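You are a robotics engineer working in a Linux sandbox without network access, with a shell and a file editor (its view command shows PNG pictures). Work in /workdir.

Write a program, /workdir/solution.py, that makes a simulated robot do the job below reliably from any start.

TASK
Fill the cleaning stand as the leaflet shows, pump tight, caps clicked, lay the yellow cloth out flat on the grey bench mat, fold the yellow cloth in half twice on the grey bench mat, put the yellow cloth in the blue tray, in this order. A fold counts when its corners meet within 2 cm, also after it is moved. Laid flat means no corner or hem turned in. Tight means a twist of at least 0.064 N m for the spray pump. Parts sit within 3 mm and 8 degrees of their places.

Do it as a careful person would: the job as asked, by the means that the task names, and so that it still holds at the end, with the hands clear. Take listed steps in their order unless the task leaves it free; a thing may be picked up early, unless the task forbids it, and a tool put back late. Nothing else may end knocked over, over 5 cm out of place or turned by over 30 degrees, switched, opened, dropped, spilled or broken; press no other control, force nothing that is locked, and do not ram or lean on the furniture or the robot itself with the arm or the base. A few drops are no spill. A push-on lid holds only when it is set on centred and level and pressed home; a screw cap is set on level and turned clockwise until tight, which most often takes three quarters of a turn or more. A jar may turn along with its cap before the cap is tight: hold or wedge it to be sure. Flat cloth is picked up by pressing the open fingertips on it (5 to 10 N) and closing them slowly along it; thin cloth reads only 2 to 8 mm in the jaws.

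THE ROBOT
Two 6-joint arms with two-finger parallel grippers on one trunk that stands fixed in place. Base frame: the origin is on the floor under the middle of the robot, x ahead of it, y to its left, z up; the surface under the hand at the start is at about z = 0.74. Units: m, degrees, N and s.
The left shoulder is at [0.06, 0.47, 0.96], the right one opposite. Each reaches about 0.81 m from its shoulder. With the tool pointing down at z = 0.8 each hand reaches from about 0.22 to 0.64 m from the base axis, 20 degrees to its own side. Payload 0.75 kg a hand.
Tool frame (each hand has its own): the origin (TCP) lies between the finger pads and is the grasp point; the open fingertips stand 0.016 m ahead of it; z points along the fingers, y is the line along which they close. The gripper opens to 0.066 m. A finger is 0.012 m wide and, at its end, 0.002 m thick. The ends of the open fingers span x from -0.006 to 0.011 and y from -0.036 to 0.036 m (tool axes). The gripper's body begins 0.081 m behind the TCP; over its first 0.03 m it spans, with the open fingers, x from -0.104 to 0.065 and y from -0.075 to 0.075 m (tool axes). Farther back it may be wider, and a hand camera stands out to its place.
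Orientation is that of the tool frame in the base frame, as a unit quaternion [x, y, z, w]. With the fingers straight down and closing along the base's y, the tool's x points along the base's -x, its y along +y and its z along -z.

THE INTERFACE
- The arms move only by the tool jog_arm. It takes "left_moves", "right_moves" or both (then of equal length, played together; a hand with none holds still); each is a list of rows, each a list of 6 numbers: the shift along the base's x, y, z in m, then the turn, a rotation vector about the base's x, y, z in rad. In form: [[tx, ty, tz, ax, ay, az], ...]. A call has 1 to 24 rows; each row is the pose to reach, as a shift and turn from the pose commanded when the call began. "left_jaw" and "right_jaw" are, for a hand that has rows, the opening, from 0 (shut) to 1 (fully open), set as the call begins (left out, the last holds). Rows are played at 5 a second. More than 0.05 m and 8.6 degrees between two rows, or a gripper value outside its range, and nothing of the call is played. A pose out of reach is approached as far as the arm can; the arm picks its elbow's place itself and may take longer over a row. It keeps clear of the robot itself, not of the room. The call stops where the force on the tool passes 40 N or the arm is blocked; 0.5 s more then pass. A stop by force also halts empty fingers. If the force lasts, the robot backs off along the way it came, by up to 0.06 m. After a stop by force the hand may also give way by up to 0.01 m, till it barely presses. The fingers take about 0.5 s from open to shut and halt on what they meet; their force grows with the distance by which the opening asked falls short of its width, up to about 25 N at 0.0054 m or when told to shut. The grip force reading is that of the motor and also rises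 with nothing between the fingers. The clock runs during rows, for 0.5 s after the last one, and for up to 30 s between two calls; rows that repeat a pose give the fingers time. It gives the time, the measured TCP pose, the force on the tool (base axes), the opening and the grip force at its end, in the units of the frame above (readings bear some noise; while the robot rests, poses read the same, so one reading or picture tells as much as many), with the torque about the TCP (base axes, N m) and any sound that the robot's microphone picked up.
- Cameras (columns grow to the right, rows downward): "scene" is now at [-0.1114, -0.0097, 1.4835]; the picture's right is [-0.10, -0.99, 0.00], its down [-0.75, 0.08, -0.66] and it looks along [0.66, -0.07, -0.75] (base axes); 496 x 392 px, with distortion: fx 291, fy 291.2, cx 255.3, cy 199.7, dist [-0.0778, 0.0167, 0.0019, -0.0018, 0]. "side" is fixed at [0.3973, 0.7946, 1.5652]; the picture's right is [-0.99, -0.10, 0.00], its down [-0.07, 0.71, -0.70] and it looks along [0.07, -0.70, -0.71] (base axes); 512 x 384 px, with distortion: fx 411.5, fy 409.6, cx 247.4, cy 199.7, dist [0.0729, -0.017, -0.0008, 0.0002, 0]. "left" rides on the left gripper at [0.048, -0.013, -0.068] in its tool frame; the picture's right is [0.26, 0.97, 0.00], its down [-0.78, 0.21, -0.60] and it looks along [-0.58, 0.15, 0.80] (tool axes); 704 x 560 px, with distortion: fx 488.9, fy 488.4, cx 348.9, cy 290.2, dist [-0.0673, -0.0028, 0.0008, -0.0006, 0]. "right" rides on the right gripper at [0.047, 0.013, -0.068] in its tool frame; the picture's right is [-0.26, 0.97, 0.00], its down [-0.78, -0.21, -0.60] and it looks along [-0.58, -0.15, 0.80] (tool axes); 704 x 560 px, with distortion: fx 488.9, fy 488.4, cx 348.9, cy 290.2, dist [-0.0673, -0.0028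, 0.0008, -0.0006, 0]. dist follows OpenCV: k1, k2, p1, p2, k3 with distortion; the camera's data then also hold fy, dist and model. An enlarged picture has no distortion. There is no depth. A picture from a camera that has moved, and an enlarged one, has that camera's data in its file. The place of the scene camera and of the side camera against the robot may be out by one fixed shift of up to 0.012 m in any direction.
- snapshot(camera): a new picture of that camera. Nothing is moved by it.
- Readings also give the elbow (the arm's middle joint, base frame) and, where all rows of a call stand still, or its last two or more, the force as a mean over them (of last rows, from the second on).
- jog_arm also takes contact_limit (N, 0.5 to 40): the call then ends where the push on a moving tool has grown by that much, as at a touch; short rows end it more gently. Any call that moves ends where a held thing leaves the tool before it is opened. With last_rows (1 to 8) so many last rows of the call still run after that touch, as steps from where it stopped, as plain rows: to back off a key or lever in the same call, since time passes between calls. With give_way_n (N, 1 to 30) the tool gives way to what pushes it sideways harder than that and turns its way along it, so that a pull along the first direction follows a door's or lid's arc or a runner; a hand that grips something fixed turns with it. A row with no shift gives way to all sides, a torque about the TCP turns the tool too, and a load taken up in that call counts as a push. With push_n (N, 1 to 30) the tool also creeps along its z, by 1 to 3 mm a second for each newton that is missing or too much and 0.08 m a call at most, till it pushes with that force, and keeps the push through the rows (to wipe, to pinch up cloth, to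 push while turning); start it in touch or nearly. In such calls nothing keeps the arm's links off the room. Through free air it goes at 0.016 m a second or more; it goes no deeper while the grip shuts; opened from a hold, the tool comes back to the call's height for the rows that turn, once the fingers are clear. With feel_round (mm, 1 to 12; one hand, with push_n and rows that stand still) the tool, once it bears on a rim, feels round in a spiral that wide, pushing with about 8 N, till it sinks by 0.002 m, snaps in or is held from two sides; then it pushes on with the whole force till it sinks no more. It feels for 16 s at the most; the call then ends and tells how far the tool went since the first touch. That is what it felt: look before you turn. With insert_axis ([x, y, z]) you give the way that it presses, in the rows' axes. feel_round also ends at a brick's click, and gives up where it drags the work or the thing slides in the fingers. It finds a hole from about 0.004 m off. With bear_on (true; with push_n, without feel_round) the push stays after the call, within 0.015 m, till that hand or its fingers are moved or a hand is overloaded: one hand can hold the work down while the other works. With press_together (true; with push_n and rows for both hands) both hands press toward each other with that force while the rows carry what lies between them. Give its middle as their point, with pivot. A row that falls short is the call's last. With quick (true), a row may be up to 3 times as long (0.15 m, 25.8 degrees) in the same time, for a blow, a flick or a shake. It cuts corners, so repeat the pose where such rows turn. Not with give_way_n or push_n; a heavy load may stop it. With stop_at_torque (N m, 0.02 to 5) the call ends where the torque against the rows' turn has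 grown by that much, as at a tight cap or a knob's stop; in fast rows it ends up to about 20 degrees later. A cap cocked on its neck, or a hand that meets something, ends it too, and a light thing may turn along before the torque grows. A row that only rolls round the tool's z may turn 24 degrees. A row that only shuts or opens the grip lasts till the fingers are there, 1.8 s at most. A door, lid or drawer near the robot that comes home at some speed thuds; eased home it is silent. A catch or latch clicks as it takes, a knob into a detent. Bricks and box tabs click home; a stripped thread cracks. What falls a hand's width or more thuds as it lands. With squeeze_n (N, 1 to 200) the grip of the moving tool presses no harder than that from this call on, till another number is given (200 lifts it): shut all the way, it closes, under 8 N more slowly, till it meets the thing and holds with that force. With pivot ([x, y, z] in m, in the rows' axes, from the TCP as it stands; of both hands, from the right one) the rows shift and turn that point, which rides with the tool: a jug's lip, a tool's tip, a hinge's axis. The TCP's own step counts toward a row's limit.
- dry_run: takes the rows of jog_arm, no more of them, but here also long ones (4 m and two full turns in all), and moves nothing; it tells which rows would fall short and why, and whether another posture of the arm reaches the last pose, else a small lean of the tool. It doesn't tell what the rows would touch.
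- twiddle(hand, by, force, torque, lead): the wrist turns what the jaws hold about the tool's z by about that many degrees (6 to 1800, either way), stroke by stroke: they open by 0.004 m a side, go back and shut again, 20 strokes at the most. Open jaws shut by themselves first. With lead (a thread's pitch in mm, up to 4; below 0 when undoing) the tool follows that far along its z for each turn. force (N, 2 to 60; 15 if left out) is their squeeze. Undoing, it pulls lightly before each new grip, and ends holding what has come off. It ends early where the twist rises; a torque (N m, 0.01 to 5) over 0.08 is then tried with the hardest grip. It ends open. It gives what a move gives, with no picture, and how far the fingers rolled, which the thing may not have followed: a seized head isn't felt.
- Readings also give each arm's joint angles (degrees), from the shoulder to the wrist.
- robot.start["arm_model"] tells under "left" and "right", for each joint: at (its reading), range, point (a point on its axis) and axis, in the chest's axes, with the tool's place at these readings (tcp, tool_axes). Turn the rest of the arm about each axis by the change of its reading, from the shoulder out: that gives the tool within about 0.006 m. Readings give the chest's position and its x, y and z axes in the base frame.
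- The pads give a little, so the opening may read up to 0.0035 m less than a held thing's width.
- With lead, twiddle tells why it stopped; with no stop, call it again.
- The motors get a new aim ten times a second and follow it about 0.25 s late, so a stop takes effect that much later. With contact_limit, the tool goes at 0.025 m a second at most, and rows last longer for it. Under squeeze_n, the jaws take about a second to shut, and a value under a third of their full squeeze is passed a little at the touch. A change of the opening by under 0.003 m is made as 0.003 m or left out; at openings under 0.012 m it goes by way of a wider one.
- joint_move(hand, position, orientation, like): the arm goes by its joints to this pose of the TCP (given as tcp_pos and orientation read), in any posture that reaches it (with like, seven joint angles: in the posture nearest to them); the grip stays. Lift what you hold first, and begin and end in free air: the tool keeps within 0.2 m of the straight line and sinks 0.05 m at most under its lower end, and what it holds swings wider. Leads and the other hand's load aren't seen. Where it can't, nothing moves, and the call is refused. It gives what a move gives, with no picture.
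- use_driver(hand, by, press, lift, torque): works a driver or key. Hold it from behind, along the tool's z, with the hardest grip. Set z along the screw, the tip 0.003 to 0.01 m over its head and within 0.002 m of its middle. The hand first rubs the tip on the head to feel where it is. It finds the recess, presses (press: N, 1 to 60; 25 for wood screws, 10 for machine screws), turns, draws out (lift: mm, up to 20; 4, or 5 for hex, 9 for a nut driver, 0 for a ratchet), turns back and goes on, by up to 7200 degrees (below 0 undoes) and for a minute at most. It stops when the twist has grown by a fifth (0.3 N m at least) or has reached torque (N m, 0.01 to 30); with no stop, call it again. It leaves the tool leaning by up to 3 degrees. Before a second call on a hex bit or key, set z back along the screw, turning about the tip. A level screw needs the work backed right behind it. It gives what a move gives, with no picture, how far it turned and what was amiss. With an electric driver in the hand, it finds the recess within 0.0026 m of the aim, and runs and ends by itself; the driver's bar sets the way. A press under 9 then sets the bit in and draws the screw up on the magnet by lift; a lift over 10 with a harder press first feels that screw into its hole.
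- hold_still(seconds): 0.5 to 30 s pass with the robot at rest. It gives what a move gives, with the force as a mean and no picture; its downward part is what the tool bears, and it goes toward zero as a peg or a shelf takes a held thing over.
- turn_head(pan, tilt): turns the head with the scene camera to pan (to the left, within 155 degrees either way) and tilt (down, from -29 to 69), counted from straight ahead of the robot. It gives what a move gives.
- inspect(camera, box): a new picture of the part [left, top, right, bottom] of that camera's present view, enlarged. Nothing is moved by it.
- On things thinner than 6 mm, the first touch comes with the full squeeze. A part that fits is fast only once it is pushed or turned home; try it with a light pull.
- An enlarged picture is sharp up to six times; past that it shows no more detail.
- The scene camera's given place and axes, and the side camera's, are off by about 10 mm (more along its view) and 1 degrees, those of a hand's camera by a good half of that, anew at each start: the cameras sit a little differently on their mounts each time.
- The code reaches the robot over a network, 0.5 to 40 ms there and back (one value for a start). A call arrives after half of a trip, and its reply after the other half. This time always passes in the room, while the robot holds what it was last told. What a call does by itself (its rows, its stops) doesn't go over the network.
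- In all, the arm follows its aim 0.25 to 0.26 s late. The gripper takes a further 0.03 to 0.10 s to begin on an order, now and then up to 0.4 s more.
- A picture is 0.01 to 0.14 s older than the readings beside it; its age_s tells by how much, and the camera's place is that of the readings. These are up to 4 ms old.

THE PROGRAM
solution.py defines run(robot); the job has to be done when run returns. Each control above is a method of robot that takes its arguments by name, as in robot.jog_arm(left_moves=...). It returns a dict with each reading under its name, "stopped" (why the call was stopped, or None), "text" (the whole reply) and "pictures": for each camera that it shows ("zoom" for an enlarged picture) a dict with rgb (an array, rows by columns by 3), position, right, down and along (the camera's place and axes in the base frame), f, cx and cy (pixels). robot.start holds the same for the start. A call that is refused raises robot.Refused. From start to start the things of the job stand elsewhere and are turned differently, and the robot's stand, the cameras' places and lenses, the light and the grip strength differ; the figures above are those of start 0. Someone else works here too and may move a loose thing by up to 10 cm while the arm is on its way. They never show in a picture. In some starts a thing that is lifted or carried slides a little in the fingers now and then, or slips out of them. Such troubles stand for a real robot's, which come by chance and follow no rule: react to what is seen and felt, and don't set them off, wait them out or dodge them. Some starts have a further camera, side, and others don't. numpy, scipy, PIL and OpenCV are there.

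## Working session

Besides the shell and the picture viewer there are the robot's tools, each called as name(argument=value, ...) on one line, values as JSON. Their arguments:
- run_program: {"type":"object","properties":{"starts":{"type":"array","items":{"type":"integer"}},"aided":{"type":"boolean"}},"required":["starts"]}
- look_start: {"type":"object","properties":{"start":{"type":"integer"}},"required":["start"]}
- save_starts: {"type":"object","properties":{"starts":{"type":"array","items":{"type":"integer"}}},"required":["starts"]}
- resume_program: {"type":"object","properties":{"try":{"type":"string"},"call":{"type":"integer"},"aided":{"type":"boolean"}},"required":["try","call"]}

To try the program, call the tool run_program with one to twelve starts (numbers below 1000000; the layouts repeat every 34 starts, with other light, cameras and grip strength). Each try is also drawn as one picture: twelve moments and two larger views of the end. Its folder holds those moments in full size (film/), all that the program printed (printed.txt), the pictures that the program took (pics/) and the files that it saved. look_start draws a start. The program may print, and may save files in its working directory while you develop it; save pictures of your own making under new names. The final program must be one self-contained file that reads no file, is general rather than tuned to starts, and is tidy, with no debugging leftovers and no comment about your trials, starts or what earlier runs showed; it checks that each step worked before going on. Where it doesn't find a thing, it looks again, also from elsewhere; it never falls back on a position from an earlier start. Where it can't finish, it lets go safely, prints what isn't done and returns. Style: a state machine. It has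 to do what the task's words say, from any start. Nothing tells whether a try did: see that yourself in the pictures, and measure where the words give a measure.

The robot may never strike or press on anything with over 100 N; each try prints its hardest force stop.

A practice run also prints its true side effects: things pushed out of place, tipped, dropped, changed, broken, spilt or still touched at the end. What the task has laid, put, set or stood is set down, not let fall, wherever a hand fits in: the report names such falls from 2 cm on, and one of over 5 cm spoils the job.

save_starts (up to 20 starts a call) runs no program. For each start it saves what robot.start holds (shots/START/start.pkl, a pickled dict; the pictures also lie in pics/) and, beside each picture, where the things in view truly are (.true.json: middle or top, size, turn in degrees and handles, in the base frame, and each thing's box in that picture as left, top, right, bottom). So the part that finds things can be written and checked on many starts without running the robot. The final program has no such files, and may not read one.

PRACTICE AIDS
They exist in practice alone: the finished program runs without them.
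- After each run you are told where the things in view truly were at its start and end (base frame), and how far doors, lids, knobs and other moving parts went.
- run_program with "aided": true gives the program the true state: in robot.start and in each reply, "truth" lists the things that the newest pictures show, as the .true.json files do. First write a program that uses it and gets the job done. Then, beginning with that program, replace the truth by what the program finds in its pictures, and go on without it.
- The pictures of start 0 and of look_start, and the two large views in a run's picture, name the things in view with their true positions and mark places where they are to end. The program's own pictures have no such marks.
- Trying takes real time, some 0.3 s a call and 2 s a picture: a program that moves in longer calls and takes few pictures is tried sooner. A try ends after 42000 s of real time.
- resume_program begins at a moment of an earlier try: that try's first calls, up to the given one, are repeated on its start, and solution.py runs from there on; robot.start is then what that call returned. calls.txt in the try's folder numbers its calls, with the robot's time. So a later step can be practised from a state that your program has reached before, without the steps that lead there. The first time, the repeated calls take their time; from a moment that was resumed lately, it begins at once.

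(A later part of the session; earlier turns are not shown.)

```bash
cd /workdir; for s in 38 8 1; do echo == $s; cut -c1-260 runs/013_start$s/notes.txt | awk '/STATE judge/{p=1} p' | grep "TRUE\|Trouble\|ACTION\|SHAPE\|pinched\|FOLD\|hem\|lay from\|STATE [sfr]" | sed 's/array//g; s/np.float64//g' | cut -c1-200 ; done
```

```text
== 38
[209 293s]   TRUE judge open 0.37 top 0.792 [ 428  -39  743  486 -118  743  571 -220  743  319 -146  743] d01 12 23 30 02 13 [ 98 133 263 153 231 169]
[209 293s]   SHAPE [194.09 233.27  46.97 248.  ] [255.75 261.06] fill 1.180 area 0.360 [(0.0), (0.2), (0.8), (0.0), (0.0), (0.9)]
[209 293s] STATE spread dust blower
[209 293s]   ACTION 0.767885841816494 [(([ 0.32, -0.15]), (0.8210770067878177)), (([ 0.57, -0.22]), (0.866422663655897))] {'left': (46.68608399572708), 'right': (7.046064207398863)} place [ 0.28 -0.09
[220 318s]   pinched [('left', ([3.44, 0.73, 1.02]), 0.0062), ('right', ([ 0.18, -0.3 ,  1.07]), 0.0039)]
[222 319s]   TRUE taken open 0.33 top 0.801 [ 428  -39  743  488 -116  743  564 -227  779  336 -141  779] d01 12 23 30 02 13 [ 98 139 244 142 235 158]
[227 327s]   TRUE hang open 0.15 top 1.081 [ 469   47  793  480 -237  828  443 -233 1060  454   43 1058] d01 12 23 30 02 13 [286 235 276 265 388 363]
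[227 327s]   lay from 0.36
[232 337s]   TRUE laid open 0.91 top 0.774 [ 571   60  747  562 -237  743  294 -230  755  307   40  754] d01 12 23 30 02 13 [297 268 270 265 401 377]
[237 344s]   TRUE judge open 0.95 top 0.761 [ 571   60  747  562 -237  743  295 -249  743  278   43  745] d01 12 23 30 02 13 [297 267 293 293 414 399]
[237 344s]   SHAPE [291.08 266.22 294.58 296.37] [396.86 414.5 ] fill 1.015 area 0.927 [(1.0), (0.8), (0.8), (0.0), (0.8)]
[237 344s] STATE spread dust blower
[237 344s]   ACTION 0.9023943046193308 [(([0.57, 0.06]), (1.0)), (([ 0.56, -0.24]), (0.7587697459382493))] {'left': (95.97562152000238), 'right': (7.327962225470335)} place [ 0.28 -0.09  0.74]
[247 363s]   pinched [('left', ([-0.15, -2.72, -0.09]), 0.0067), ('right', ([-1.71,  3.54,  0.56]), 0.0071)]
[249 364s]   TRUE taken open 0.93 top 0.794 [ 562   41  788  548 -227  779  294 -247  743  291   51  745] d01 12 23 30 02 13 [269 257 298 275 396 380]
[252 369s]   TRUE hang open 0.13 top 1.075 [ 455   40 1069  449 -232 1060  470 -238  798  432   56  800] d01 12 23 30 02 13 [272 263 296 270 389 388]
[252 369s]   lay from 0.36
[257 379s]   TRUE laid open 0.88 top 0.77 [ 309   38  762  303 -229  756  560 -222  744  535   75  752] d01 12 23 30 02 13 [267 257 298 229 362 382]
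[262 388s]   TRUE judge open 0.99 top 0.753 [ 243   53  743  266 -230  753  560 -222  744  534   75  751] d01 12 23 30 02 13 [284 294 298 292 420 406]
[262 388s]   SHAPE [286.97 288.73 295.96 298.56] [419.48 407.8 ] fill 1.022 area 0.971 [(0.8), (1.0), (0.8), (1.0)]
[262 388s] STATE fold dust blower
[262 388s]   FOLD {'left': ((39.49419448570087), ([0.26, 0.04, 0.74])), 'right': ((2.484008096541005), ([ 0.28, -0.22,  0.74]))}
[265 392s]   hem left 1.0408340855860843e-14 1.0
[265 392s]   hem right -4.99999999999997 1.0
[272 400s]   pinched [('left', ([-0.47, -1.19,  1.61]), 0.0048), ('right', ([1.62, 2.01, 2.91]), 0.0044)]
[274 401s]   TRUE taken open 0.9 top 0.794 [ 243   51  789  277 -221  766  539 -225  744  516   72  751] d01 12 23 30 02 13 [275 263 298 276 407 378]
[274 401s] Trouble in fold: the hands would come too near each other.
[274 401s] STATE recover dust blower
[285 419s]   TRUE judge open 0.99 top 0.751 [ 226   49  740  244 -238  745  539 -225  744  516   72  751] d01 12 23 30 02 13 [288 295 298 291 416 412]
[285 419s]   SHAPE [285.38 294.24 293.26 296.03] [413.59 412.96] fill 1.010 area 0.958 [(0.7), (0.9), (0.9), (1.0)]
[285 419s] STATE fold dust blower
[285 419s]   FOLD {'left': ((56.14522771728171), ([0.24, 0.03, 0.74])), 'right': ((35.15196667568681), ([ 0.25, -0.22,  0.74]))}
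[288 424s]   hem left 2.000000000000028 1.0
[288 424s]   hem right 1.0000000000000113 1.0
[295 433s]   pinched [('left', ([-1.53, -1.17,  1.43]), 0.0041), ('right', ([-0.26,  2.06,  1.27]), 0.0035)]
[297 434s]   TRUE taken open 0.91 top 0.781 [ 219   47  775  242 -230  761  525 -227  744  502   71  751] d01 12 23 30 02 13 [278 284 299 285 412 398]
[297 434s] Trouble in fold: the hands would come too near each other.
[297 434s] STATE recover dust blower
[308 451s]   TRUE judge open 0.98 top 0.751 [ 216   48  729  232 -239  739  525 -227  744  503   70  751] d01 12 23 30 02 13 [288 293 298 289 414 411]
[308 451s]   SHAPE [283.55 293.71 293.17 290.35] [409.66 411.09] fill 1.016 area 0.950 [(0.7), (0.9), (0.8), (1.0)]
[308 451s] STATE fold dust blower
[308 451s]   FOLD {'left': ((75.51394570332555), ([0.23, 0.03, 0.74])), 'right': ((45.400396257413384), ([ 0.24, -0.22,  0.74]))}
[311 456s]   hem left 1.0000000000000322 1.0
[311 456s]   hem right 2.000000000000021 1.0
[318 471s]   pinched [('left', ([-1.34,  0.91, -3.81]), 0.0051), ('right', ([1.83, 2.19, 0.99]), 0.0046)]
[320 472s]   TRUE taken open 0.94 top 0.783 [ 212   41  759  243 -222  775  515 -226  743  488   69  751] d01 12 23 30 02 13 [265 274 296 278 404 381]
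[326 479s]   TRUE folded open 0.45 top 0.762 [ 372   57  755  410 -202  750  436 -224  743  407   71  744] d01 12 23 30 02 13 [262  35 296  39 288 273]
[331 486s]   TRUE judge open 0.54 top 0.761 [ 454   61  743  454 -222  752  435 -226  743  405   70  746] d01 12 23 30 02 13 [283  21 298  50 288 296]
[331 486s]   SHAPE [294.72 152.1  283.19 160.45] [325.57 331.25] fill 1.023 area 0.513 [(0.8), (0.0), (0.9), (0.4), (0.9)]
[331 486s] STATE fold dust blower
[331 486s]   FOLD {'right': ((2.535371843837466), ([ 0.38, -0.22,  0.74]))}
[333 489s]   hem right -0.9999999999999662 1.0
[340 498s]   pinched [('right', ([-0.91,  3.  ,  0.99]), 0.0108)]
[342 499s]   TRUE taken open 0.51 top 0.802 [ 457   47  743  448 -231  794  427 -229  785  409   57  746] d01 12 23 30 02 13 [283  23 289  49 281 295]
[347 505s]   TRUE folded open 0.28 top 0.798 [471 -38 743 450 -55 784 427 -68 775 424 -24 746] d01 12 23 30 02 13 [49 28 53 49 62 56]
[352 512s]   TRUE judge open 0.29 top 0.785 [470 -42 743 454 -42 752 429 -59 764 422 -29 745] d01 12 23 30 02 13 [18 33 36 50 49 35]
[352 512s]   SHAPE [143.23 161.12 142.12 161.08] [216.27 214.12] fill 1.067 area 0.272 [(0.9), (0.0), (1.0), (0.1), (0.5)]
[352 512s] STATE stow dust blower
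[354 516s]   hem right -11.999999999999986 1.0
[362 525s]   pinched [('right', ([2.32, 0.  , 4.55]), 0.0097)]
[364 526s]   TRUE taken open 0.27 top 0.822 [458 -24 795 449 -30 812 424 -69 816 432  -6 750] d01 12 23 30 02 13 [20 46 92 55 60 69]
[366 529s]   TRUE stack up open 0.11 top 0.965 [ 451 -112  941  445 -126  963  423 -157  951  453  -80  789] d01 12 23 30 02 13 [ 27  40 182 155  54 180]
[369 537s]   TRUE stack down open 0.25 top 0.804 [ 520 -298  773  512 -306  798  490 -344  796  491 -319  751] d01 12 23 30 02 13 [27 44 51 42 60 53]
[375 543s]   TRUE judge open 0.29 top 0.784 [ 526 -293  747  516 -289  751  500 -312  766  491 -318  747] d01 12 23 30 02 13 [11 32 22 43 37 38]
[375 543s]   SHAPE [131.15 163.37 147.74 142.26] [203.49 209.29] fill 1.139 area 0.268 [(0.5), (0.0), (0.5), (0.0), (0.0), (0.2)]
[375 543s] STATE finish dust blower
== 8
[278 389s]   TRUE judge open 0.35 top 0.793 [ 453 -117  743  508 -197  743  590 -309  753  354 -204  743] d01 12 23 30 02 13 [ 97 139 258 132 236 154]
[278 389s]   SHAPE [135.6  165.9  219.49 196.41] [268.11 226.9 ] fill 1.027 area 0.347 [(0.0), (0.2), (0.0), (0.8), (0.0), (1.0)]
[278 389s] STATE spread dust blower
[278 389s]   ACTION 0.14768723925352373 [(([ 0.36, -0.2 ]), (0.8104320842455575))] {'right': (6.561769671012936)} place [ 0.26 -0.14  0.74]
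[287 405s]   pinched [('right', ([ 2.19, -0.02,  2.23]), 0.0065)]
[289 406s]   TRUE taken open 0.34 top 0.791 [ 453 -117  743  508 -197  743  581 -317  758  373 -210  767] d01 12 23 30 02 13 [ 97 141 234 125 238 138]
[295 417s]   TRUE judge open 0.65 top 0.782 [ 461 -103  743  484 -192  743  289 -282  743  269    7  743] d01 12 23 30 02 13 [ 92 215 290 221 248 293]
[295 417s]   SHAPE [287.87 251.64 137.55 226.72] [313.67 307.49] fill 1.240 area 0.663 [(0.7), (0.8), (0.0), (0.0)]
[295 417s] STATE spread dust blower
[295 417s]   ACTION 0.7033241083316563 [(([0.27, 0.01]), (0.7300849518615369)), (([ 0.3 , -0.28]), (0.8300040376566211))] {'left': (6.229817953319458), 'right': (7.808480090483558)} place [ 0.26 -0.14
[305 438s]   pinched [('left', ([ 3.81, -2.08,  1.57]), 0.0067), ('right', ([3.26, 1.7 , 1.9 ]), 0.0086)]
[307 439s]   TRUE taken open 0.62 top 0.795 [ 460 -102  743  482 -193  743  304 -279  774  284   -1  778] d01 12 23 30 02 13 [ 94 200 279 206 238 278]
[311 445s]   TRUE hang open 0.08 top 1.078 [ 407   -1  797  440 -275  796  426 -288 1061  426    3 1057] d01 12 23 30 02 13 [276 266 291 261 390 382]
[311 445s]   lay from 0.31999999999999995
[316 455s]   TRUE laid open 0.95 top 0.77 [ 540   21  743  543 -277  743  281 -285  753  284    2  754] d01 12 23 30 02 13 [298 262 287 257 401 381]
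[321 463s]   TRUE judge open 1.0 top 0.748 [ 540   21  743  543 -277  743  249 -283  743  245   11  743] d01 12 23 30 02 13 [298 294 294 295 421 414]
[321 463s]   SHAPE [291.49 294.42 295.14 294.51] [413.   418.21] fill 1.022 area 0.980 [(0.9), (1.0), (0.8), (0.7)]
[321 463s] STATE fold dust blower
[321 463s]   FOLD {'left': ((35.701527375730386), ([ 0.26, -0.  ,  0.74])), 'right': ((17.668206256538085), ([ 0.27, -0.27,  0.74]))}
[324 467s]   hem left -0.9999999999999836 1.0
[324 467s]   hem right -2.0000000000000018 1.0
[332 481s]   pinched [('left', ([-2.44, -1.66,  1.58]), 0.0065), ('right', ([3.38, 0.61, 1.88]), 0.007)]
[334 482s]   TRUE taken open 0.9 top 0.79 [ 525   17  743  519 -281  743  263 -281  776  245    3  766] d01 12 23 30 02 13 [298 258 285 281 398 395]
[340 490s]   TRUE folded open 0.52 top 0.765 [ 447    9  744  442 -285  743  412 -282  751  391    0  754] d01 12 23 30 02 13 [294  31 283  58 293 290]
[345 497s]   TRUE judge open 0.51 top 0.759 [ 442    8  743  433 -288  743  434 -284  755  440    8  754] d01 12 23 30 02 13 [296  13 292  11 292 296]
[345 497s]   SHAPE [288.79 152.13 292.81 142.93] [323.78 328.29] fill 1.024 area 0.488 [(0.8), (0.7), (0.6), (1.0)]
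[345 497s] STATE fold dust blower
[345 497s]   FOLD {'right': ((2.505189759138323), ([ 0.37, -0.27,  0.74]))}
[347 499s]   hem right -1.0000000000000009 1.0
[354 508s]   pinched [('right', ([1.29, 3.98, 2.66]), 0.0103)]
[356 509s]   TRUE taken open 0.47 top 0.803 [ 442   -9  743  420 -301  759  436 -289  793  440   -9  754] d01 12 23 30 02 13 [293  39 283  11 284 293]
[361 516s]   TRUE folded open 0.25 top 0.792 [ 442 -104  743  420 -166  787  441 -138  789  440 -104  752] d01 12 23 30 02 13 [79 35 50  9 57 74]
[366 527s]   TRUE judge open 0.27 top 0.774 [ 440 -104  743  448 -113  763  449 -103  754  439 -104  749] d01 12 23 30 02 13 [23 13 11  6 14 19]
[366 527s]   SHAPE [131.74 165.64 143.3  159.58] [220.08 205.41] fill 1.094 area 0.271 [(0.5), (0.7), (0.2), (0.2)]
[366 527s] STATE stow dust blower
[368 531s]   hem right -14.000000000000002 1.0
[378 540s]   pinched [('right', ([ 3.35, -2.02,  2.63]), 0.0189)]
[380 542s]   TRUE taken open 0.2 top 0.823 [ 423  -86  782  442 -109  821  436  -86  793  428  -90  789] d01 12 23 30 02 13 [49 37 10  9 17 40]
[382 544s]   TRUE stack up open 0.12 top 0.961 [ 422 -179  919  440 -204  961  434 -178  931  427 -183  927] d01 12 23 30 02 13 [52 40  9 10 17 42]
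[385 552s]   TRUE stack down open 0.22 top 0.803 [ 446 -351  759  464 -371  800  457 -348  774  450 -353  769] d01 12 23 30 02 13 [49 35 10 11 19 38]
[391 559s]   TRUE judge open 0.26 top 0.778 [ 467 -347  747  475 -361  766  468 -342  757  460 -341  751] d01 12 23 30 02 13 [25 22 10 10 11 29]
[391 559s]   SHAPE [139.21 161.82 155.19 155.69] [226.41 205.78] fill 1.100 area 0.284 [(0.1), (0.5), (1.0), (0.0), (0.6)]
[391 559s] STATE finish dust blower
== 1
[205 290s]   TRUE judge open 0.33 top 0.796 [ 426   74  743  462  -27  743  490 -160  743  318   14  743] d01 12 23 30 02 13 [107 136 245 124 243 150]
[205 290s]   SHAPE [146.4  127.89 243.71 188.07] [244.93 242.1 ] fill 1.089 area 0.348 [(0.5), (0.0), (0.0), (0.8), (1.0)]
[205 290s] STATE spread dust blower
[205 290s]   ACTION 0.9209322910455959 [(([0.32, 0.01]), (0.8202415819169565)), (([ 0.5 , -0.16]), (1.0))] {'left': (8.207128984635943), 'right': (3.5021756832494924)} place [0.29 0.02 0.74]
[215 307s]   pinched [('left', ([ 5.32, -0.64,  3.34]), 0.0054), ('right', ([-0.6 ,  0.96,  2.15]), 0.0074)]
[217 308s]   TRUE taken open 0.31 top 0.804 [ 426   74  743  462  -27  743  483 -153  788  335   10  792] d01 12 23 30 02 13 [107 135 220 122 238 141]
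[220 313s]   TRUE hang open 0.18 top 1.108 [ 466  156  820  489 -113  853  450  -89 1089  460  131 1088] d01 12 23 30 02 13 [272 240 220 269 364 340]
[220 313s]   lay from 0.35
[225 319s]   TRUE laid open 0.43 top 0.985 [ 414  161  748  373 -130  743  295  -89  968  301  135  958] d01 12 23 30 02 13 [294 242 224 240 354 349]
[233 330s]   TRUE judge open 0.52 top 0.778 [ 417  161  748  380 -131  743  281 -148  743  337   99  771] d01 12 23 30 02 13 [294 100 255 104 338 236]
[233 330s]   SHAPE [287.9  102.64 294.92 141.27] [290.23 338.57] fill 1.278 area 0.492 [(1.0), (0.0), (0.0), (0.8), (0.7)]
[233 330s] STATE spread dust blower
[233 330s]   ACTION 0.8977741518569607 [(([0.43, 0.16]), (1.0)), (([ 0.39, -0.13]), (0.7350761436929567))] {'left': (6.731916512544749), 'right': (5.118316893596777)} place [0.29 0.02 0.74]
[243 347s]   pinched [('left', ([-1.32, -0.51,  1.26]), 0.0083), ('right', ([-1.52,  1.84,  2.94]), 0.0072)]
[245 348s]   TRUE taken open 0.49 top 0.792 [ 406  159  781  368 -120  783  290 -153  743  333  102  780] d01 12 23 30 02 13 [282  94 261  93 335 225]
[248 353s]   TRUE hang open 0.07 top 1.075 [ 451  167 1059  451 -126 1067  441 -140  797  443  155  789] d01 12 23 30 02 13 [293 271 295 270 404 395]
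[248 353s]   lay from 0.35
[253 363s]   TRUE laid open 0.93 top 0.768 [ 300  167  756  299 -124  759  564 -130  744  564  169  743] d01 12 23 30 02 13 [291 265 299 264 398 395]
[258 369s]   TRUE judge open 1.0 top 0.753 [ 266  167  747  269 -128  752  564 -130  744  563  169  743] d01 12 23 30 02 13 [295 295 299 297 421 418]
[258 369s]   SHAPE [295.64 294.45 297.6  298.22] [420.55 418.  ] fill 1.018 area 0.994 [(0.8), (0.9), (1.0), (0.9)]
[258 369s] STATE fold dust blower
[258 369s]   FOLD {'left': ((2.0472827854995264), ([0.29, 0.15, 0.74])), 'right': ((1.8985405492968528), ([ 0.29, -0.11,  0.74]))}
[261 372s]   hem left 2.7755575615628914e-14 1.0
[261 372s]   hem right -0.9999999999999523 1.0
[268 381s]   pinched [('left', ([ 2.5 , -1.  ,  2.68]), 0.0045), ('right', ([4.47, 0.1 , 2.12]), 0.0029)]
[270 382s]   TRUE taken open 0.93 top 0.813 [ 286  158  802  284 -119  813  544 -133  744  548  165  743] d01 12 23 30 02 13 [277 269 298 269 393 394]
[276 389s]   TRUE folded open 0.49 top 0.79 [ 430  153  779  421 -126  790  444 -137  744  448  159  743] d01 12 23 30 02 13 [279  53 296  41 292 290]
[283 397s]   TRUE judge open 0.51 top 0.758 [ 464  152  744  454 -135  745  443 -138  743  448  159  743] d01 12 23 30 02 13 [287  12 297  17 291 294]
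[283 397s]   SHAPE [300.57 144.84 285.98 148.68] [328.43 327.29] fill 1.020 area 0.487 [(1.0), (0.7), (0.8), (1.0)]
[283 397s] STATE fold dust blower
[283 397s]   FOLD {'left': ((2.7330330972938293), ([0.39, 0.14, 0.74]))}
[285 400s]   hem left -4.999999999999984 1.0
[292 409s]   pinched [('left', ([ 0.53, -2.46,  1.92]), 0.011)]
[294 410s]   TRUE taken open 0.47 top 0.803 [ 456  165  779  454 -122  746  443 -124  743  438  167  780] d01 12 23 30 02 13 [289  12 293  18 292 291]
[299 416s]   TRUE folded open 0.24 top 0.802 [466 -14 798 464 -34 746 453 -37 743 439  12 788] d01 12 23 30 02 13 [56 12 68 39 61 67]
[305 424s]   TRUE judge open 0.27 top 0.776 [474 -47 751 465 -35 747 453 -37 743 457 -41 764] d01 12 23 30 02 13 [16 13 22 22 25 20]
[305 424s]   SHAPE [148.17 142.8  147.06 162.24] [216.2  207.79] fill 1.095 area 0.273 [(0.3), (0.2), (0.3), (0.2), (0.7)]
[305 424s] STATE stow dust blower
[307 428s]   hem right -7.999999999999993 1.0
[315 438s]   pinched [('right', ([-2.06,  2.19,  3.27]), 0.015)]
[317 439s]   TRUE taken open 0.24 top 0.816 [472 -55 793 468 -44 780 456 -42 777 455 -35 816] d01 12 23 30 02 13 [17 13 40 35 26 39]
[319 442s]   TRUE stack up open 0.13 top 0.952 [456  39 942 448  38 923 436  40 917 440  53 952] d01 12 23 30 02 13 [21 14 38 23 32 34]
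[322 449s]   TRUE stack down open 0.27 top 0.796 [ 497 -352  776  497 -335  748  531 -304  747  481 -337  794] d01 12 23 30 02 13 [33 46 76 28 66 49]
[327 454s]   TRUE judge open 0.29 top 0.777 [ 502 -352  747  498 -332  747  530 -303  747  486 -352  755] d01 12 23 30 02 13 [20 43 66 18 56 25]
[327 454s]   SHAPE [142.6  142.58 157.41 160.18] [206.48 219.  ] fill 1.091 area 0.274 [(0.0), (0.4), (0.6), (0.0), (0.0)]
[327 454s] STATE finish dust blower
```

```bash
cd /workdir/runs/013_start8; python3 ../../dev/mont.py /workdir/out/a.png 4 480 img/0345.png img/0356.png img/0361.png img/0366.png img/0380.png img/0382.png img/0385.png img/0391.png ../013_start1/img/0{283,294,299,305,317,319,322,327}.png
```

```text
(no output)
```

View /workdir/out/a.png

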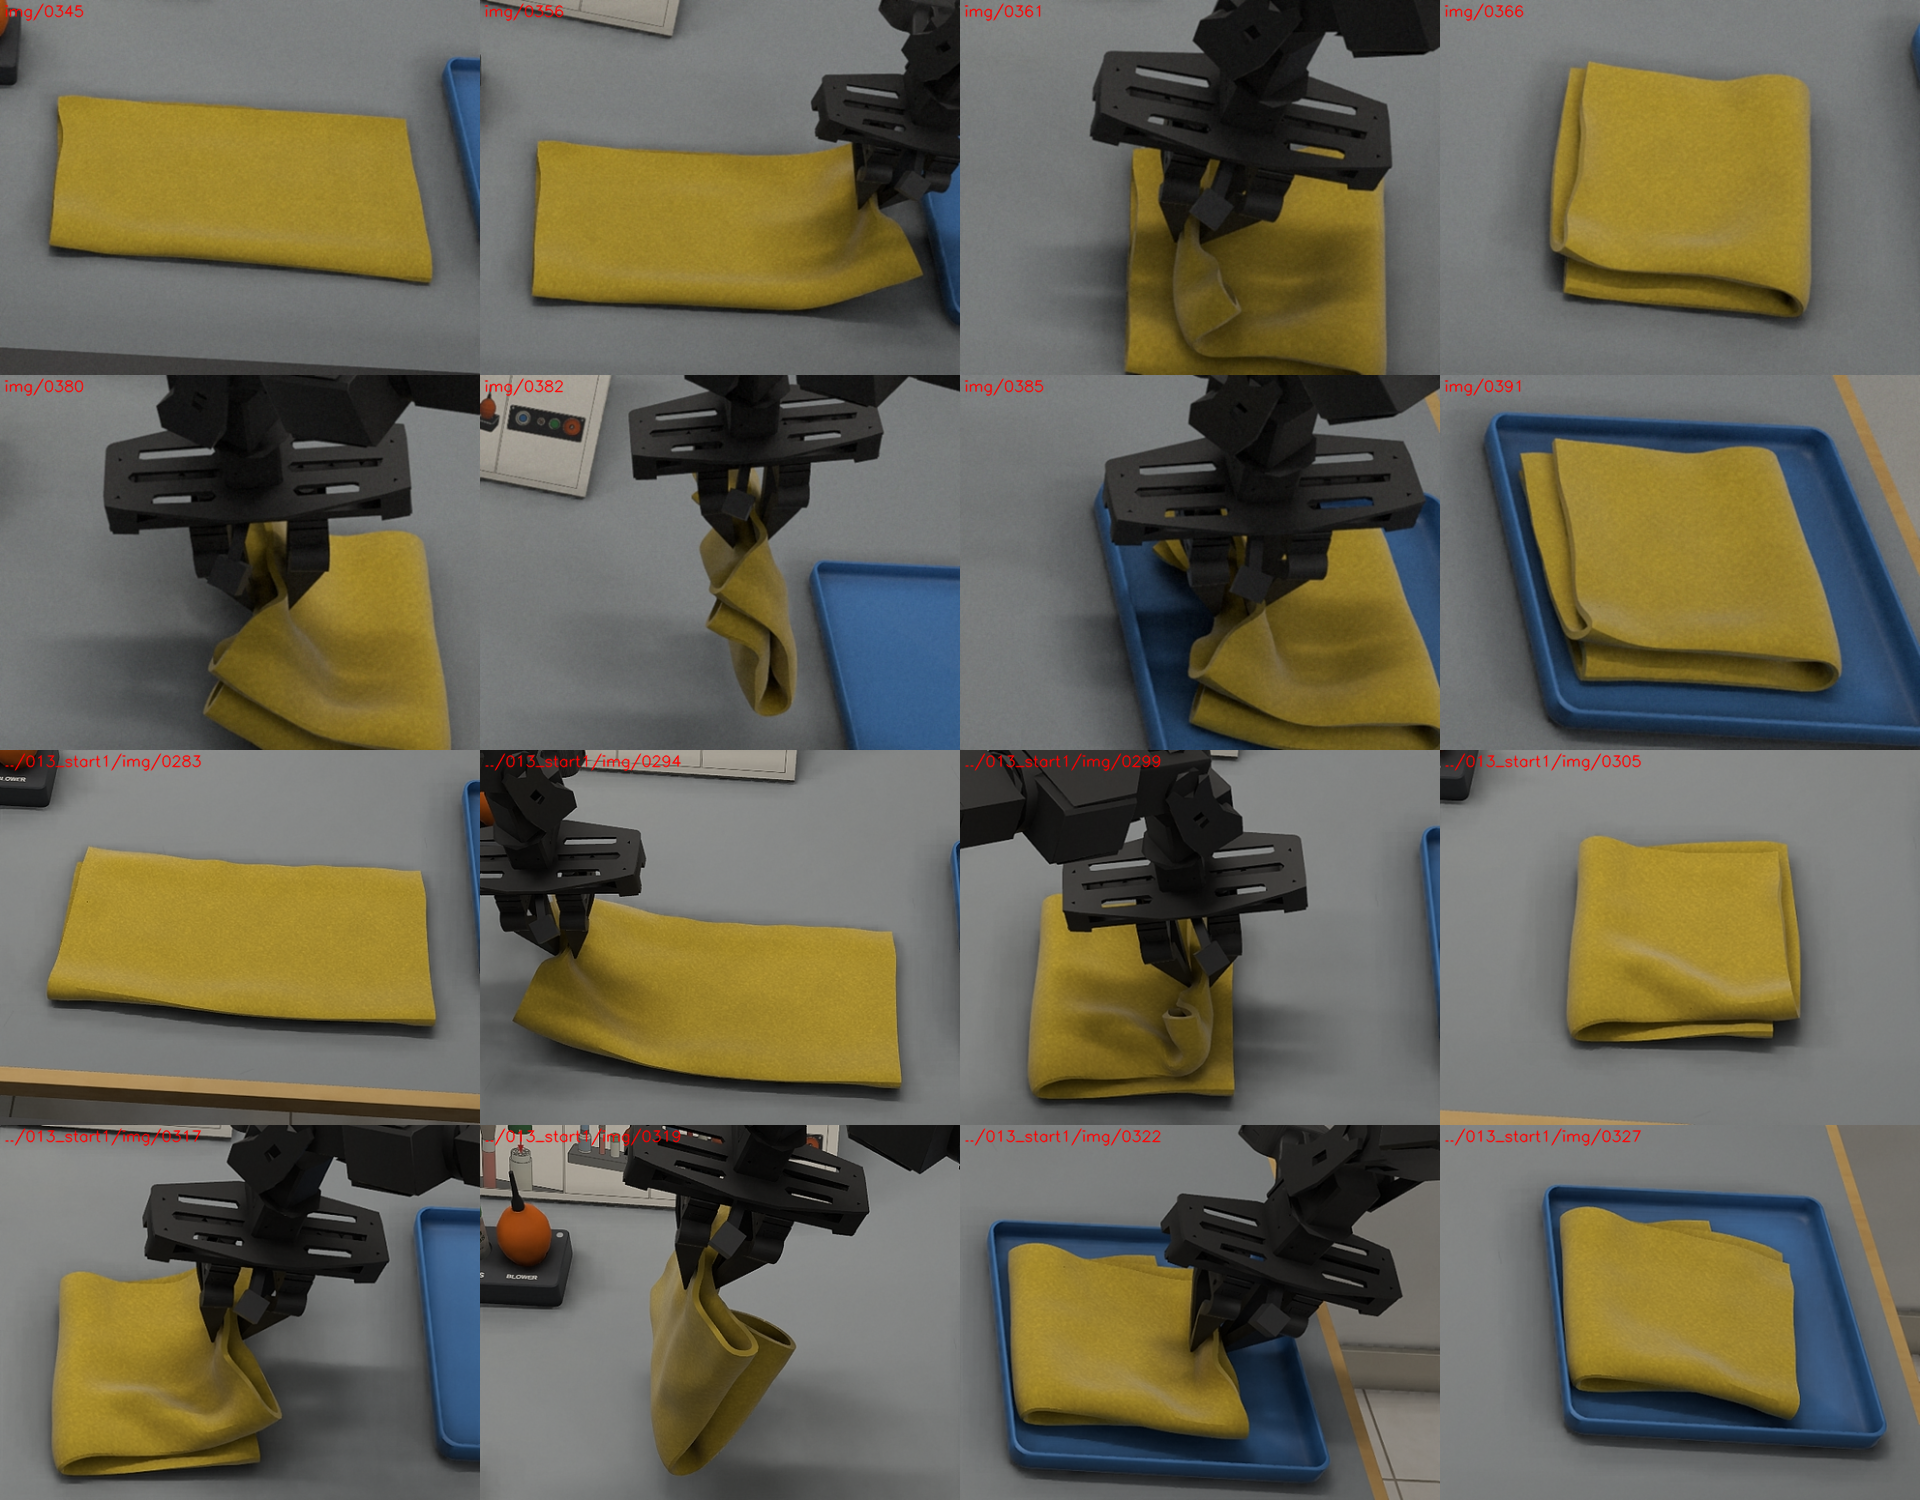

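```bash
cd /workdir; for s in 71 25; do echo == $s; cut -c1-260 runs/013_start$s/notes.txt | awk '/STATE judge/{p=1} p' | grep "TRUE judge\|TRUE hang\|Trouble\|ACTION\|pinched\|FOLD\|lay from\|stopped" | sed 's/array//g; s/np.float64//g; s/d01 12 23 30 02 13//; s/\([0-9]\.[0-9][0-9]\)[0-9]*/\1/g; s/[()]//g' | cut -c1-150 | head -48; done
```

```text
== 71
[220 336s]   TRUE judge open 0.32 top 0.79 [ 489  -31  743  553 -105  743  608 -157  767  397 -114  743]  [ 98  79 217 124 175 156]
[220 336s]   ACTION 0.44 [[ 0.39, -0.11], 0.88, [ 0.63, -0.16], 1.0] {'left': 78.89, 'right': 31.60} place [ 0.28 -0.09  0.74]
[231 356s]   pinched ['left', [ 2.65,  2.58, -3.  ], 0.00, 'right', [ 2.37, -1.58,  2.35], 0.00]
[234 358s] Trouble in spread: jog_arm was refused: row 1 steps farther than a row can; nothing moved.
[234 358s] Trouble in recover: jog_arm was refused: row 1 steps farther than a row can; nothing moved.
[237 361s]   < jog_arm stopped in row 5 left hand: the force on the tool passed its limit at 40 N the readings are from after the stop; the commanded 
[238 363s]   < joint_move stopped left hand: the force on the tool passed its limit at 40 N the readings are from after the stop; the commanded pose i
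[241 369s]   < jog_arm stopped in row 9 right hand: the force on the tool passed its limit at 40 N the readings are from after the stop; the commanded
[242 370s]   < joint_move stopped right hand: the force on the tool passed its limit at 40 N the readings are from after the stop; the commanded pose 
[242 370s] Trouble in judge_cloth: jog_arm was refused: row 12 steps farther than a row can; nothing moved.
[242 370s] Trouble in recover: jog_arm was refused: row 5 steps farther than a row can; nothing moved.
[245 374s]   < jog_arm stopped in row 3 left hand: the force on the tool passed its limit at 40 N the readings are from after the stop; the commanded 
[246 375s]   < joint_move stopped left hand: the force on the tool passed its limit at 40 N the readings are from after the stop; the commanded pose i
[249 380s]   < jog_arm stopped in row 4 right hand: the force on the tool passed its limit at 40 N the readings are from after the stop; the commanded
[250 382s]   < joint_move stopped right hand: the force on the tool passed its limit at 41 N the readings are from after the stop; the commanded pose 
[250 382s] Trouble in judge_cloth: jog_arm was refused: row 10 steps farther than a row can; nothing moved.
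[250 382s] Trouble in recover: jog_arm was refused: row 6 steps farther than a row can; nothing moved.
[253 386s]   < jog_arm stopped in row 2 left hand: the force on the tool passed its limit at 41 N the readings are from after the stop; the commanded 
[254 387s]   < joint_move stopped left hand: the force on the tool passed its limit at 43 N the readings are from after the stop; the commanded pose i
[257 392s]   < jog_arm stopped in row 2 right hand: the force on the tool passed its limit at 40 N the readings are from after the stop; the commanded
[258 393s]   < joint_move stopped right hand: the force on the tool passed its limit at 41 N the readings are from after the stop; the commanded pose 
[259 395s] Trouble in judge_cloth: joint_move was refused: it found no way there; nothing moved.
[259 395s] Trouble in recover: jog_arm was refused: row 6 steps farther than a row can; nothing moved.
[260 395s] Trouble in recover: joint_move was refused: it found no way there; nothing moved.
[261 396s] Trouble in recover: joint_move was refused: it found no way there; nothing moved.
[262 397s] Trouble in recover: joint_move was refused: it found no way there; nothing moved.
[263 398s] Trouble in recover: joint_move was refused: it found no way there; nothing moved.
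[264 398s] Trouble in recover: joint_move was refused: it found no way there; nothing moved.
[265 399s] Trouble in recover: joint_move was refused: it found no way there; nothing moved.
[266 400s] Trouble in recover: joint_move was refused: it found no way there; nothing moved.
[267 400s] Trouble in recover: joint_move was refused: it found no way there; nothing moved.
[268 401s] Trouble in recover: joint_move was refused: it found no way there; nothing moved.
[269 402s] Trouble in recover: joint_move was refused: it found no way there; nothing moved.
[270 403s] Trouble in recover: joint_move was refused: it found no way there; nothing moved.
[271 403s] Trouble in recover: joint_move was refused: it found no way there; nothing moved.
[272 404s] Trouble in recover: joint_move was refused: it found no way there; nothing moved.
[273 405s] Trouble in recover: joint_move was refused: it found no way there; nothing moved.
[274 406s] Trouble in recover: joint_move was refused: it found no way there; nothing moved.
[275 406s] Trouble in recover: joint_move was refused: it found no way there; nothing moved.
[276 407s] Trouble in recover: joint_move was refused: it found no way there; nothing moved.
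[277 408s] Trouble in recover: joint_move was refused: it found no way there; nothing moved.
[278 408s] Trouble in recover: joint_move was refused: it found no way there; nothing moved.
[279 409s] Trouble in recover: joint_move was refused: it found no way there; nothing moved.
[280 410s] Trouble in recover: joint_move was refused: it found no way there; nothing moved.
[281 410s] Trouble in recover: joint_move was refused: it found no way there; nothing moved.
[282 411s] Trouble in recover: joint_move was refused: it found no way there; nothing moved.
[283 412s] Trouble in recover: joint_move was refused: it found no way there; nothing moved.
[284 413s] Trouble in recover: joint_move was refused: it found no way there; nothing moved.
== 25
[260 364s]   TRUE judge open 0.25 top 0.79 [ 390 -146  743  443 -230  743  531 -308  747  296 -205  746]  [ 99 118 257 111 215 149]
[260 364s]   ACTION 0.40 [[ 0.4 , -0.12], 0.28, [ 0.53, -0.31], 1.0] {'left': 53.56, 'right': 11.54} place [ 0.27 -0.24  0.74]
[272 384s]   pinched ['left', [-2.91, -6.67,  8.12], 0.00, 'right', [-0.78,  0.59, -2.41], 0.00]
[282 394s]   TRUE hang open 0.26 top 1.08 [ 438  -87 1019  490 -236  857  455 -390 1066  365 -184  900]  [226 262 279 170 307 142]
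[282 394s]   lay from 0.32
[292 412s]   TRUE judge open 0.53 top 0.77 [ 313  -47  743  516 -256  743  281 -394  773  351 -155  743]  [291 274 251 114 350 193]
[292 412s]   ACTION 0.83 [[ 0.31, -0.05], 0.93, [ 0.51, -0.26], 0.72] {'left': 9.38, 'right': 11.03} place [ 0.27 -0.24  0.74]
[302 425s]   pinched ['left', [-1.16, -1.8 ,  1.97], 0.00, 'right', [-0.71,  0.33,  0.13], 0.00]
[308 433s]   TRUE hang open 0.08 top 1.07 [ 442  -96 1050  445 -389 1062  428 -395  801  448 -101  798]  [293 262 295 252 389 391]
[308 433s]   lay from 0.24
[318 450s]   TRUE judge open 0.87 top 0.75 [ 267  -95  749  262 -387  752  476 -391  743  511  -96  743]  [292 214 297 244 362 383]
[318 450s]   ACTION 1.12 [[ 0.27, -0.1 ], 0.74, [ 0.54, -0.1 ], 0.97] {'left': 35.04, 'right': 20.41} place [ 0.27 -0.24  0.74]
[328 465s]   < jog_arm stopped in row 1 right hand: the held thing left the tool; the commanded pose is now the measured one | stopped in row 1 right 
[329 466s]   pinched ['left', [ 0.85, -2.1 ,  5.26], 0.00, 'right', [ 3.17, -1.72,  5.43], 0.00]
[334 473s]   TRUE hang open 0.12 top 1.09 [ 457 -113 1067  416 -104  811  456 -337  801  467 -340 1078]  [259 237 277 227 348 360]
[334 473s]   lay from 0.23
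[340 479s] Trouble in spread: jog_arm was refused: row 5 steps farther than a row can; nothing moved.
[348 492s]   TRUE judge open 0.28 top 0.79 [ 461 -111  744  358 -138  743  392 -362  743  453 -293  743]  [106 227  92 182 260 182]
[348 492s]   ACTION 0.67 [[ 0.33, -0.15], 0.64, [ 0.42, -0.4 ], 1.0] {'left': 41.14, 'right': 7.91} place [ 0.27 -0.24  0.74]
[358 505s]   < jog_arm stopped in row 1 right hand: the held thing left the tool; the commanded pose is now the measured one | stopped in row 1 right 
[360 512s]   pinched ['left', [ 3.88, -1.92,  8.61], 0.00, 'right', [ 3.62,  3.17, 11.48], 0.00]
[367 520s]   TRUE hang open 0.19 top 1.13 [ 480  -67  915  441 -114 1089  484 -335 1022  505 -355  912]  [184 235 114 289 289 306]
[367 520s]   lay from 0.29
[369 522s] Trouble in spread: jog_arm was refused: row 1 steps farther than a row can; nothing moved.
[371 525s] Trouble in recover: jog_arm was refused: row 1 steps farther than a row can; nothing moved.
[379 537s]   TRUE judge open 0.37 top 0.79 [ 507 -114  743  400  -99  743  488 -342  752  507 -379  743]  [108 259  43 265 229 300]
[379 537s]   ACTION 0.23 [[ 0.6 , -0.35], 0.98] {'right': 12.17} place [ 0.27 -0.24  0.74]
[388 553s]   pinched ['right', [0.32, 2.3 , 1.64], 0.00]
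[396 568s]   TRUE judge open 0.31 top 0.79 [ 505 -119  744  388 -100  744  409 -239  765  358 -167  778]  [119 142  89 158 155  81]
[396 568s]   ACTION 0.40 [[ 0.29, -0.1 ], 0.63, [ 0.51, -0.17], 0.18] {'left': 33.17, 'right': 6.58} place [ 0.27 -0.24  0.74]
[406 580s]   < jog_arm stopped in row 1 right hand: the held thing left the tool; the commanded pose is now the measured one | stopped in row 1 right 
[407 582s]   pinched ['left', [ 0.2 , -3.2 ,  5.04], 0.00, 'right', [-1.13,  5.61,  7.25], 0.01]
[412 589s]   TRUE hang open 0.18 top 1.11 [ 477 -362 1055  455 -312  927  421 -253  978  389 -179 1098]  [139  85 145 208 145 226]
[412 589s]   lay from 0.23
[424 603s]   TRUE judge open 0.41 top 0.78 [ 299 -373  745  431 -316  745  284 -114  749  457 -207  743]  [144 250 197 229 259 112]
[424 603s]   ACTION 1.78 [[ 0.28, -0.11], 0.88, [ 0.3 , -0.37], 0.56] {'left': 23.22, 'right': 8.97} place [ 0.27 -0.24  0.74]
[434 620s]   pinched ['left', [4.68, 0.23, 2.31], 0.00, 'right', [ 1.3 ,  0.22, -0.14], 0.00]
[442 629s]   TRUE hang open 0.25 top 1.07 [ 445 -397 1064  431 -247  855  440  -77 1069  500 -255  859]  [258 273 282 255 320  70]
[442 629s]   lay from 0.30
[452 647s]   TRUE judge open 0.48 top 0.77 [ 272 -385  743  482 -237  743  286  -74  748  510 -244  743]  [257 255 281 277 311  29]
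[452 647s]   ACTION 0.62 [[ 0.28, -0.07], 0.85, [ 0.27, -0.39], 0.76] {'left': 14.57, 'right': 8.25} place [ 0.27 -0.24  0.74]
[461 659s]   < jog_arm stopped in row 1 left hand: the held thing left the tool; the commanded pose is now the measured one | stopped in row 1 left ha
[462 665s]   pinched ['left', [5.14, 0.22, 2.77], 0.00, 'right', [ 1.46, -0.95,  0.88], 0.00]
[466 670s]   TRUE hang open 0.26 top 1.09 [ 440 -396 1062  499 -228  869  448  -86 1079  516 -241  885]  [263 259 257 247 311  27]
[466 670s]   lay from 0.27
[477 688s]   TRUE judge open 0.44 top 0.77 [ 296 -406  745  499 -227  743  283  -85  745  514 -246  743]  [271 259 282 270 321  24]
[477 688s]   ACTION 0.53 [[ 0.28, -0.09], 1.0, [ 0.29, -0.41], 0.70] {'left': 15.98, 'right': 4.58} place [ 0.27 -0.24  0.74]
[488 711s]   pinched ['left', [ 3.3 , -2.47,  1.31], 0.00, 'right', [0.95, 0.55, 0.5 ], 0.00]
```

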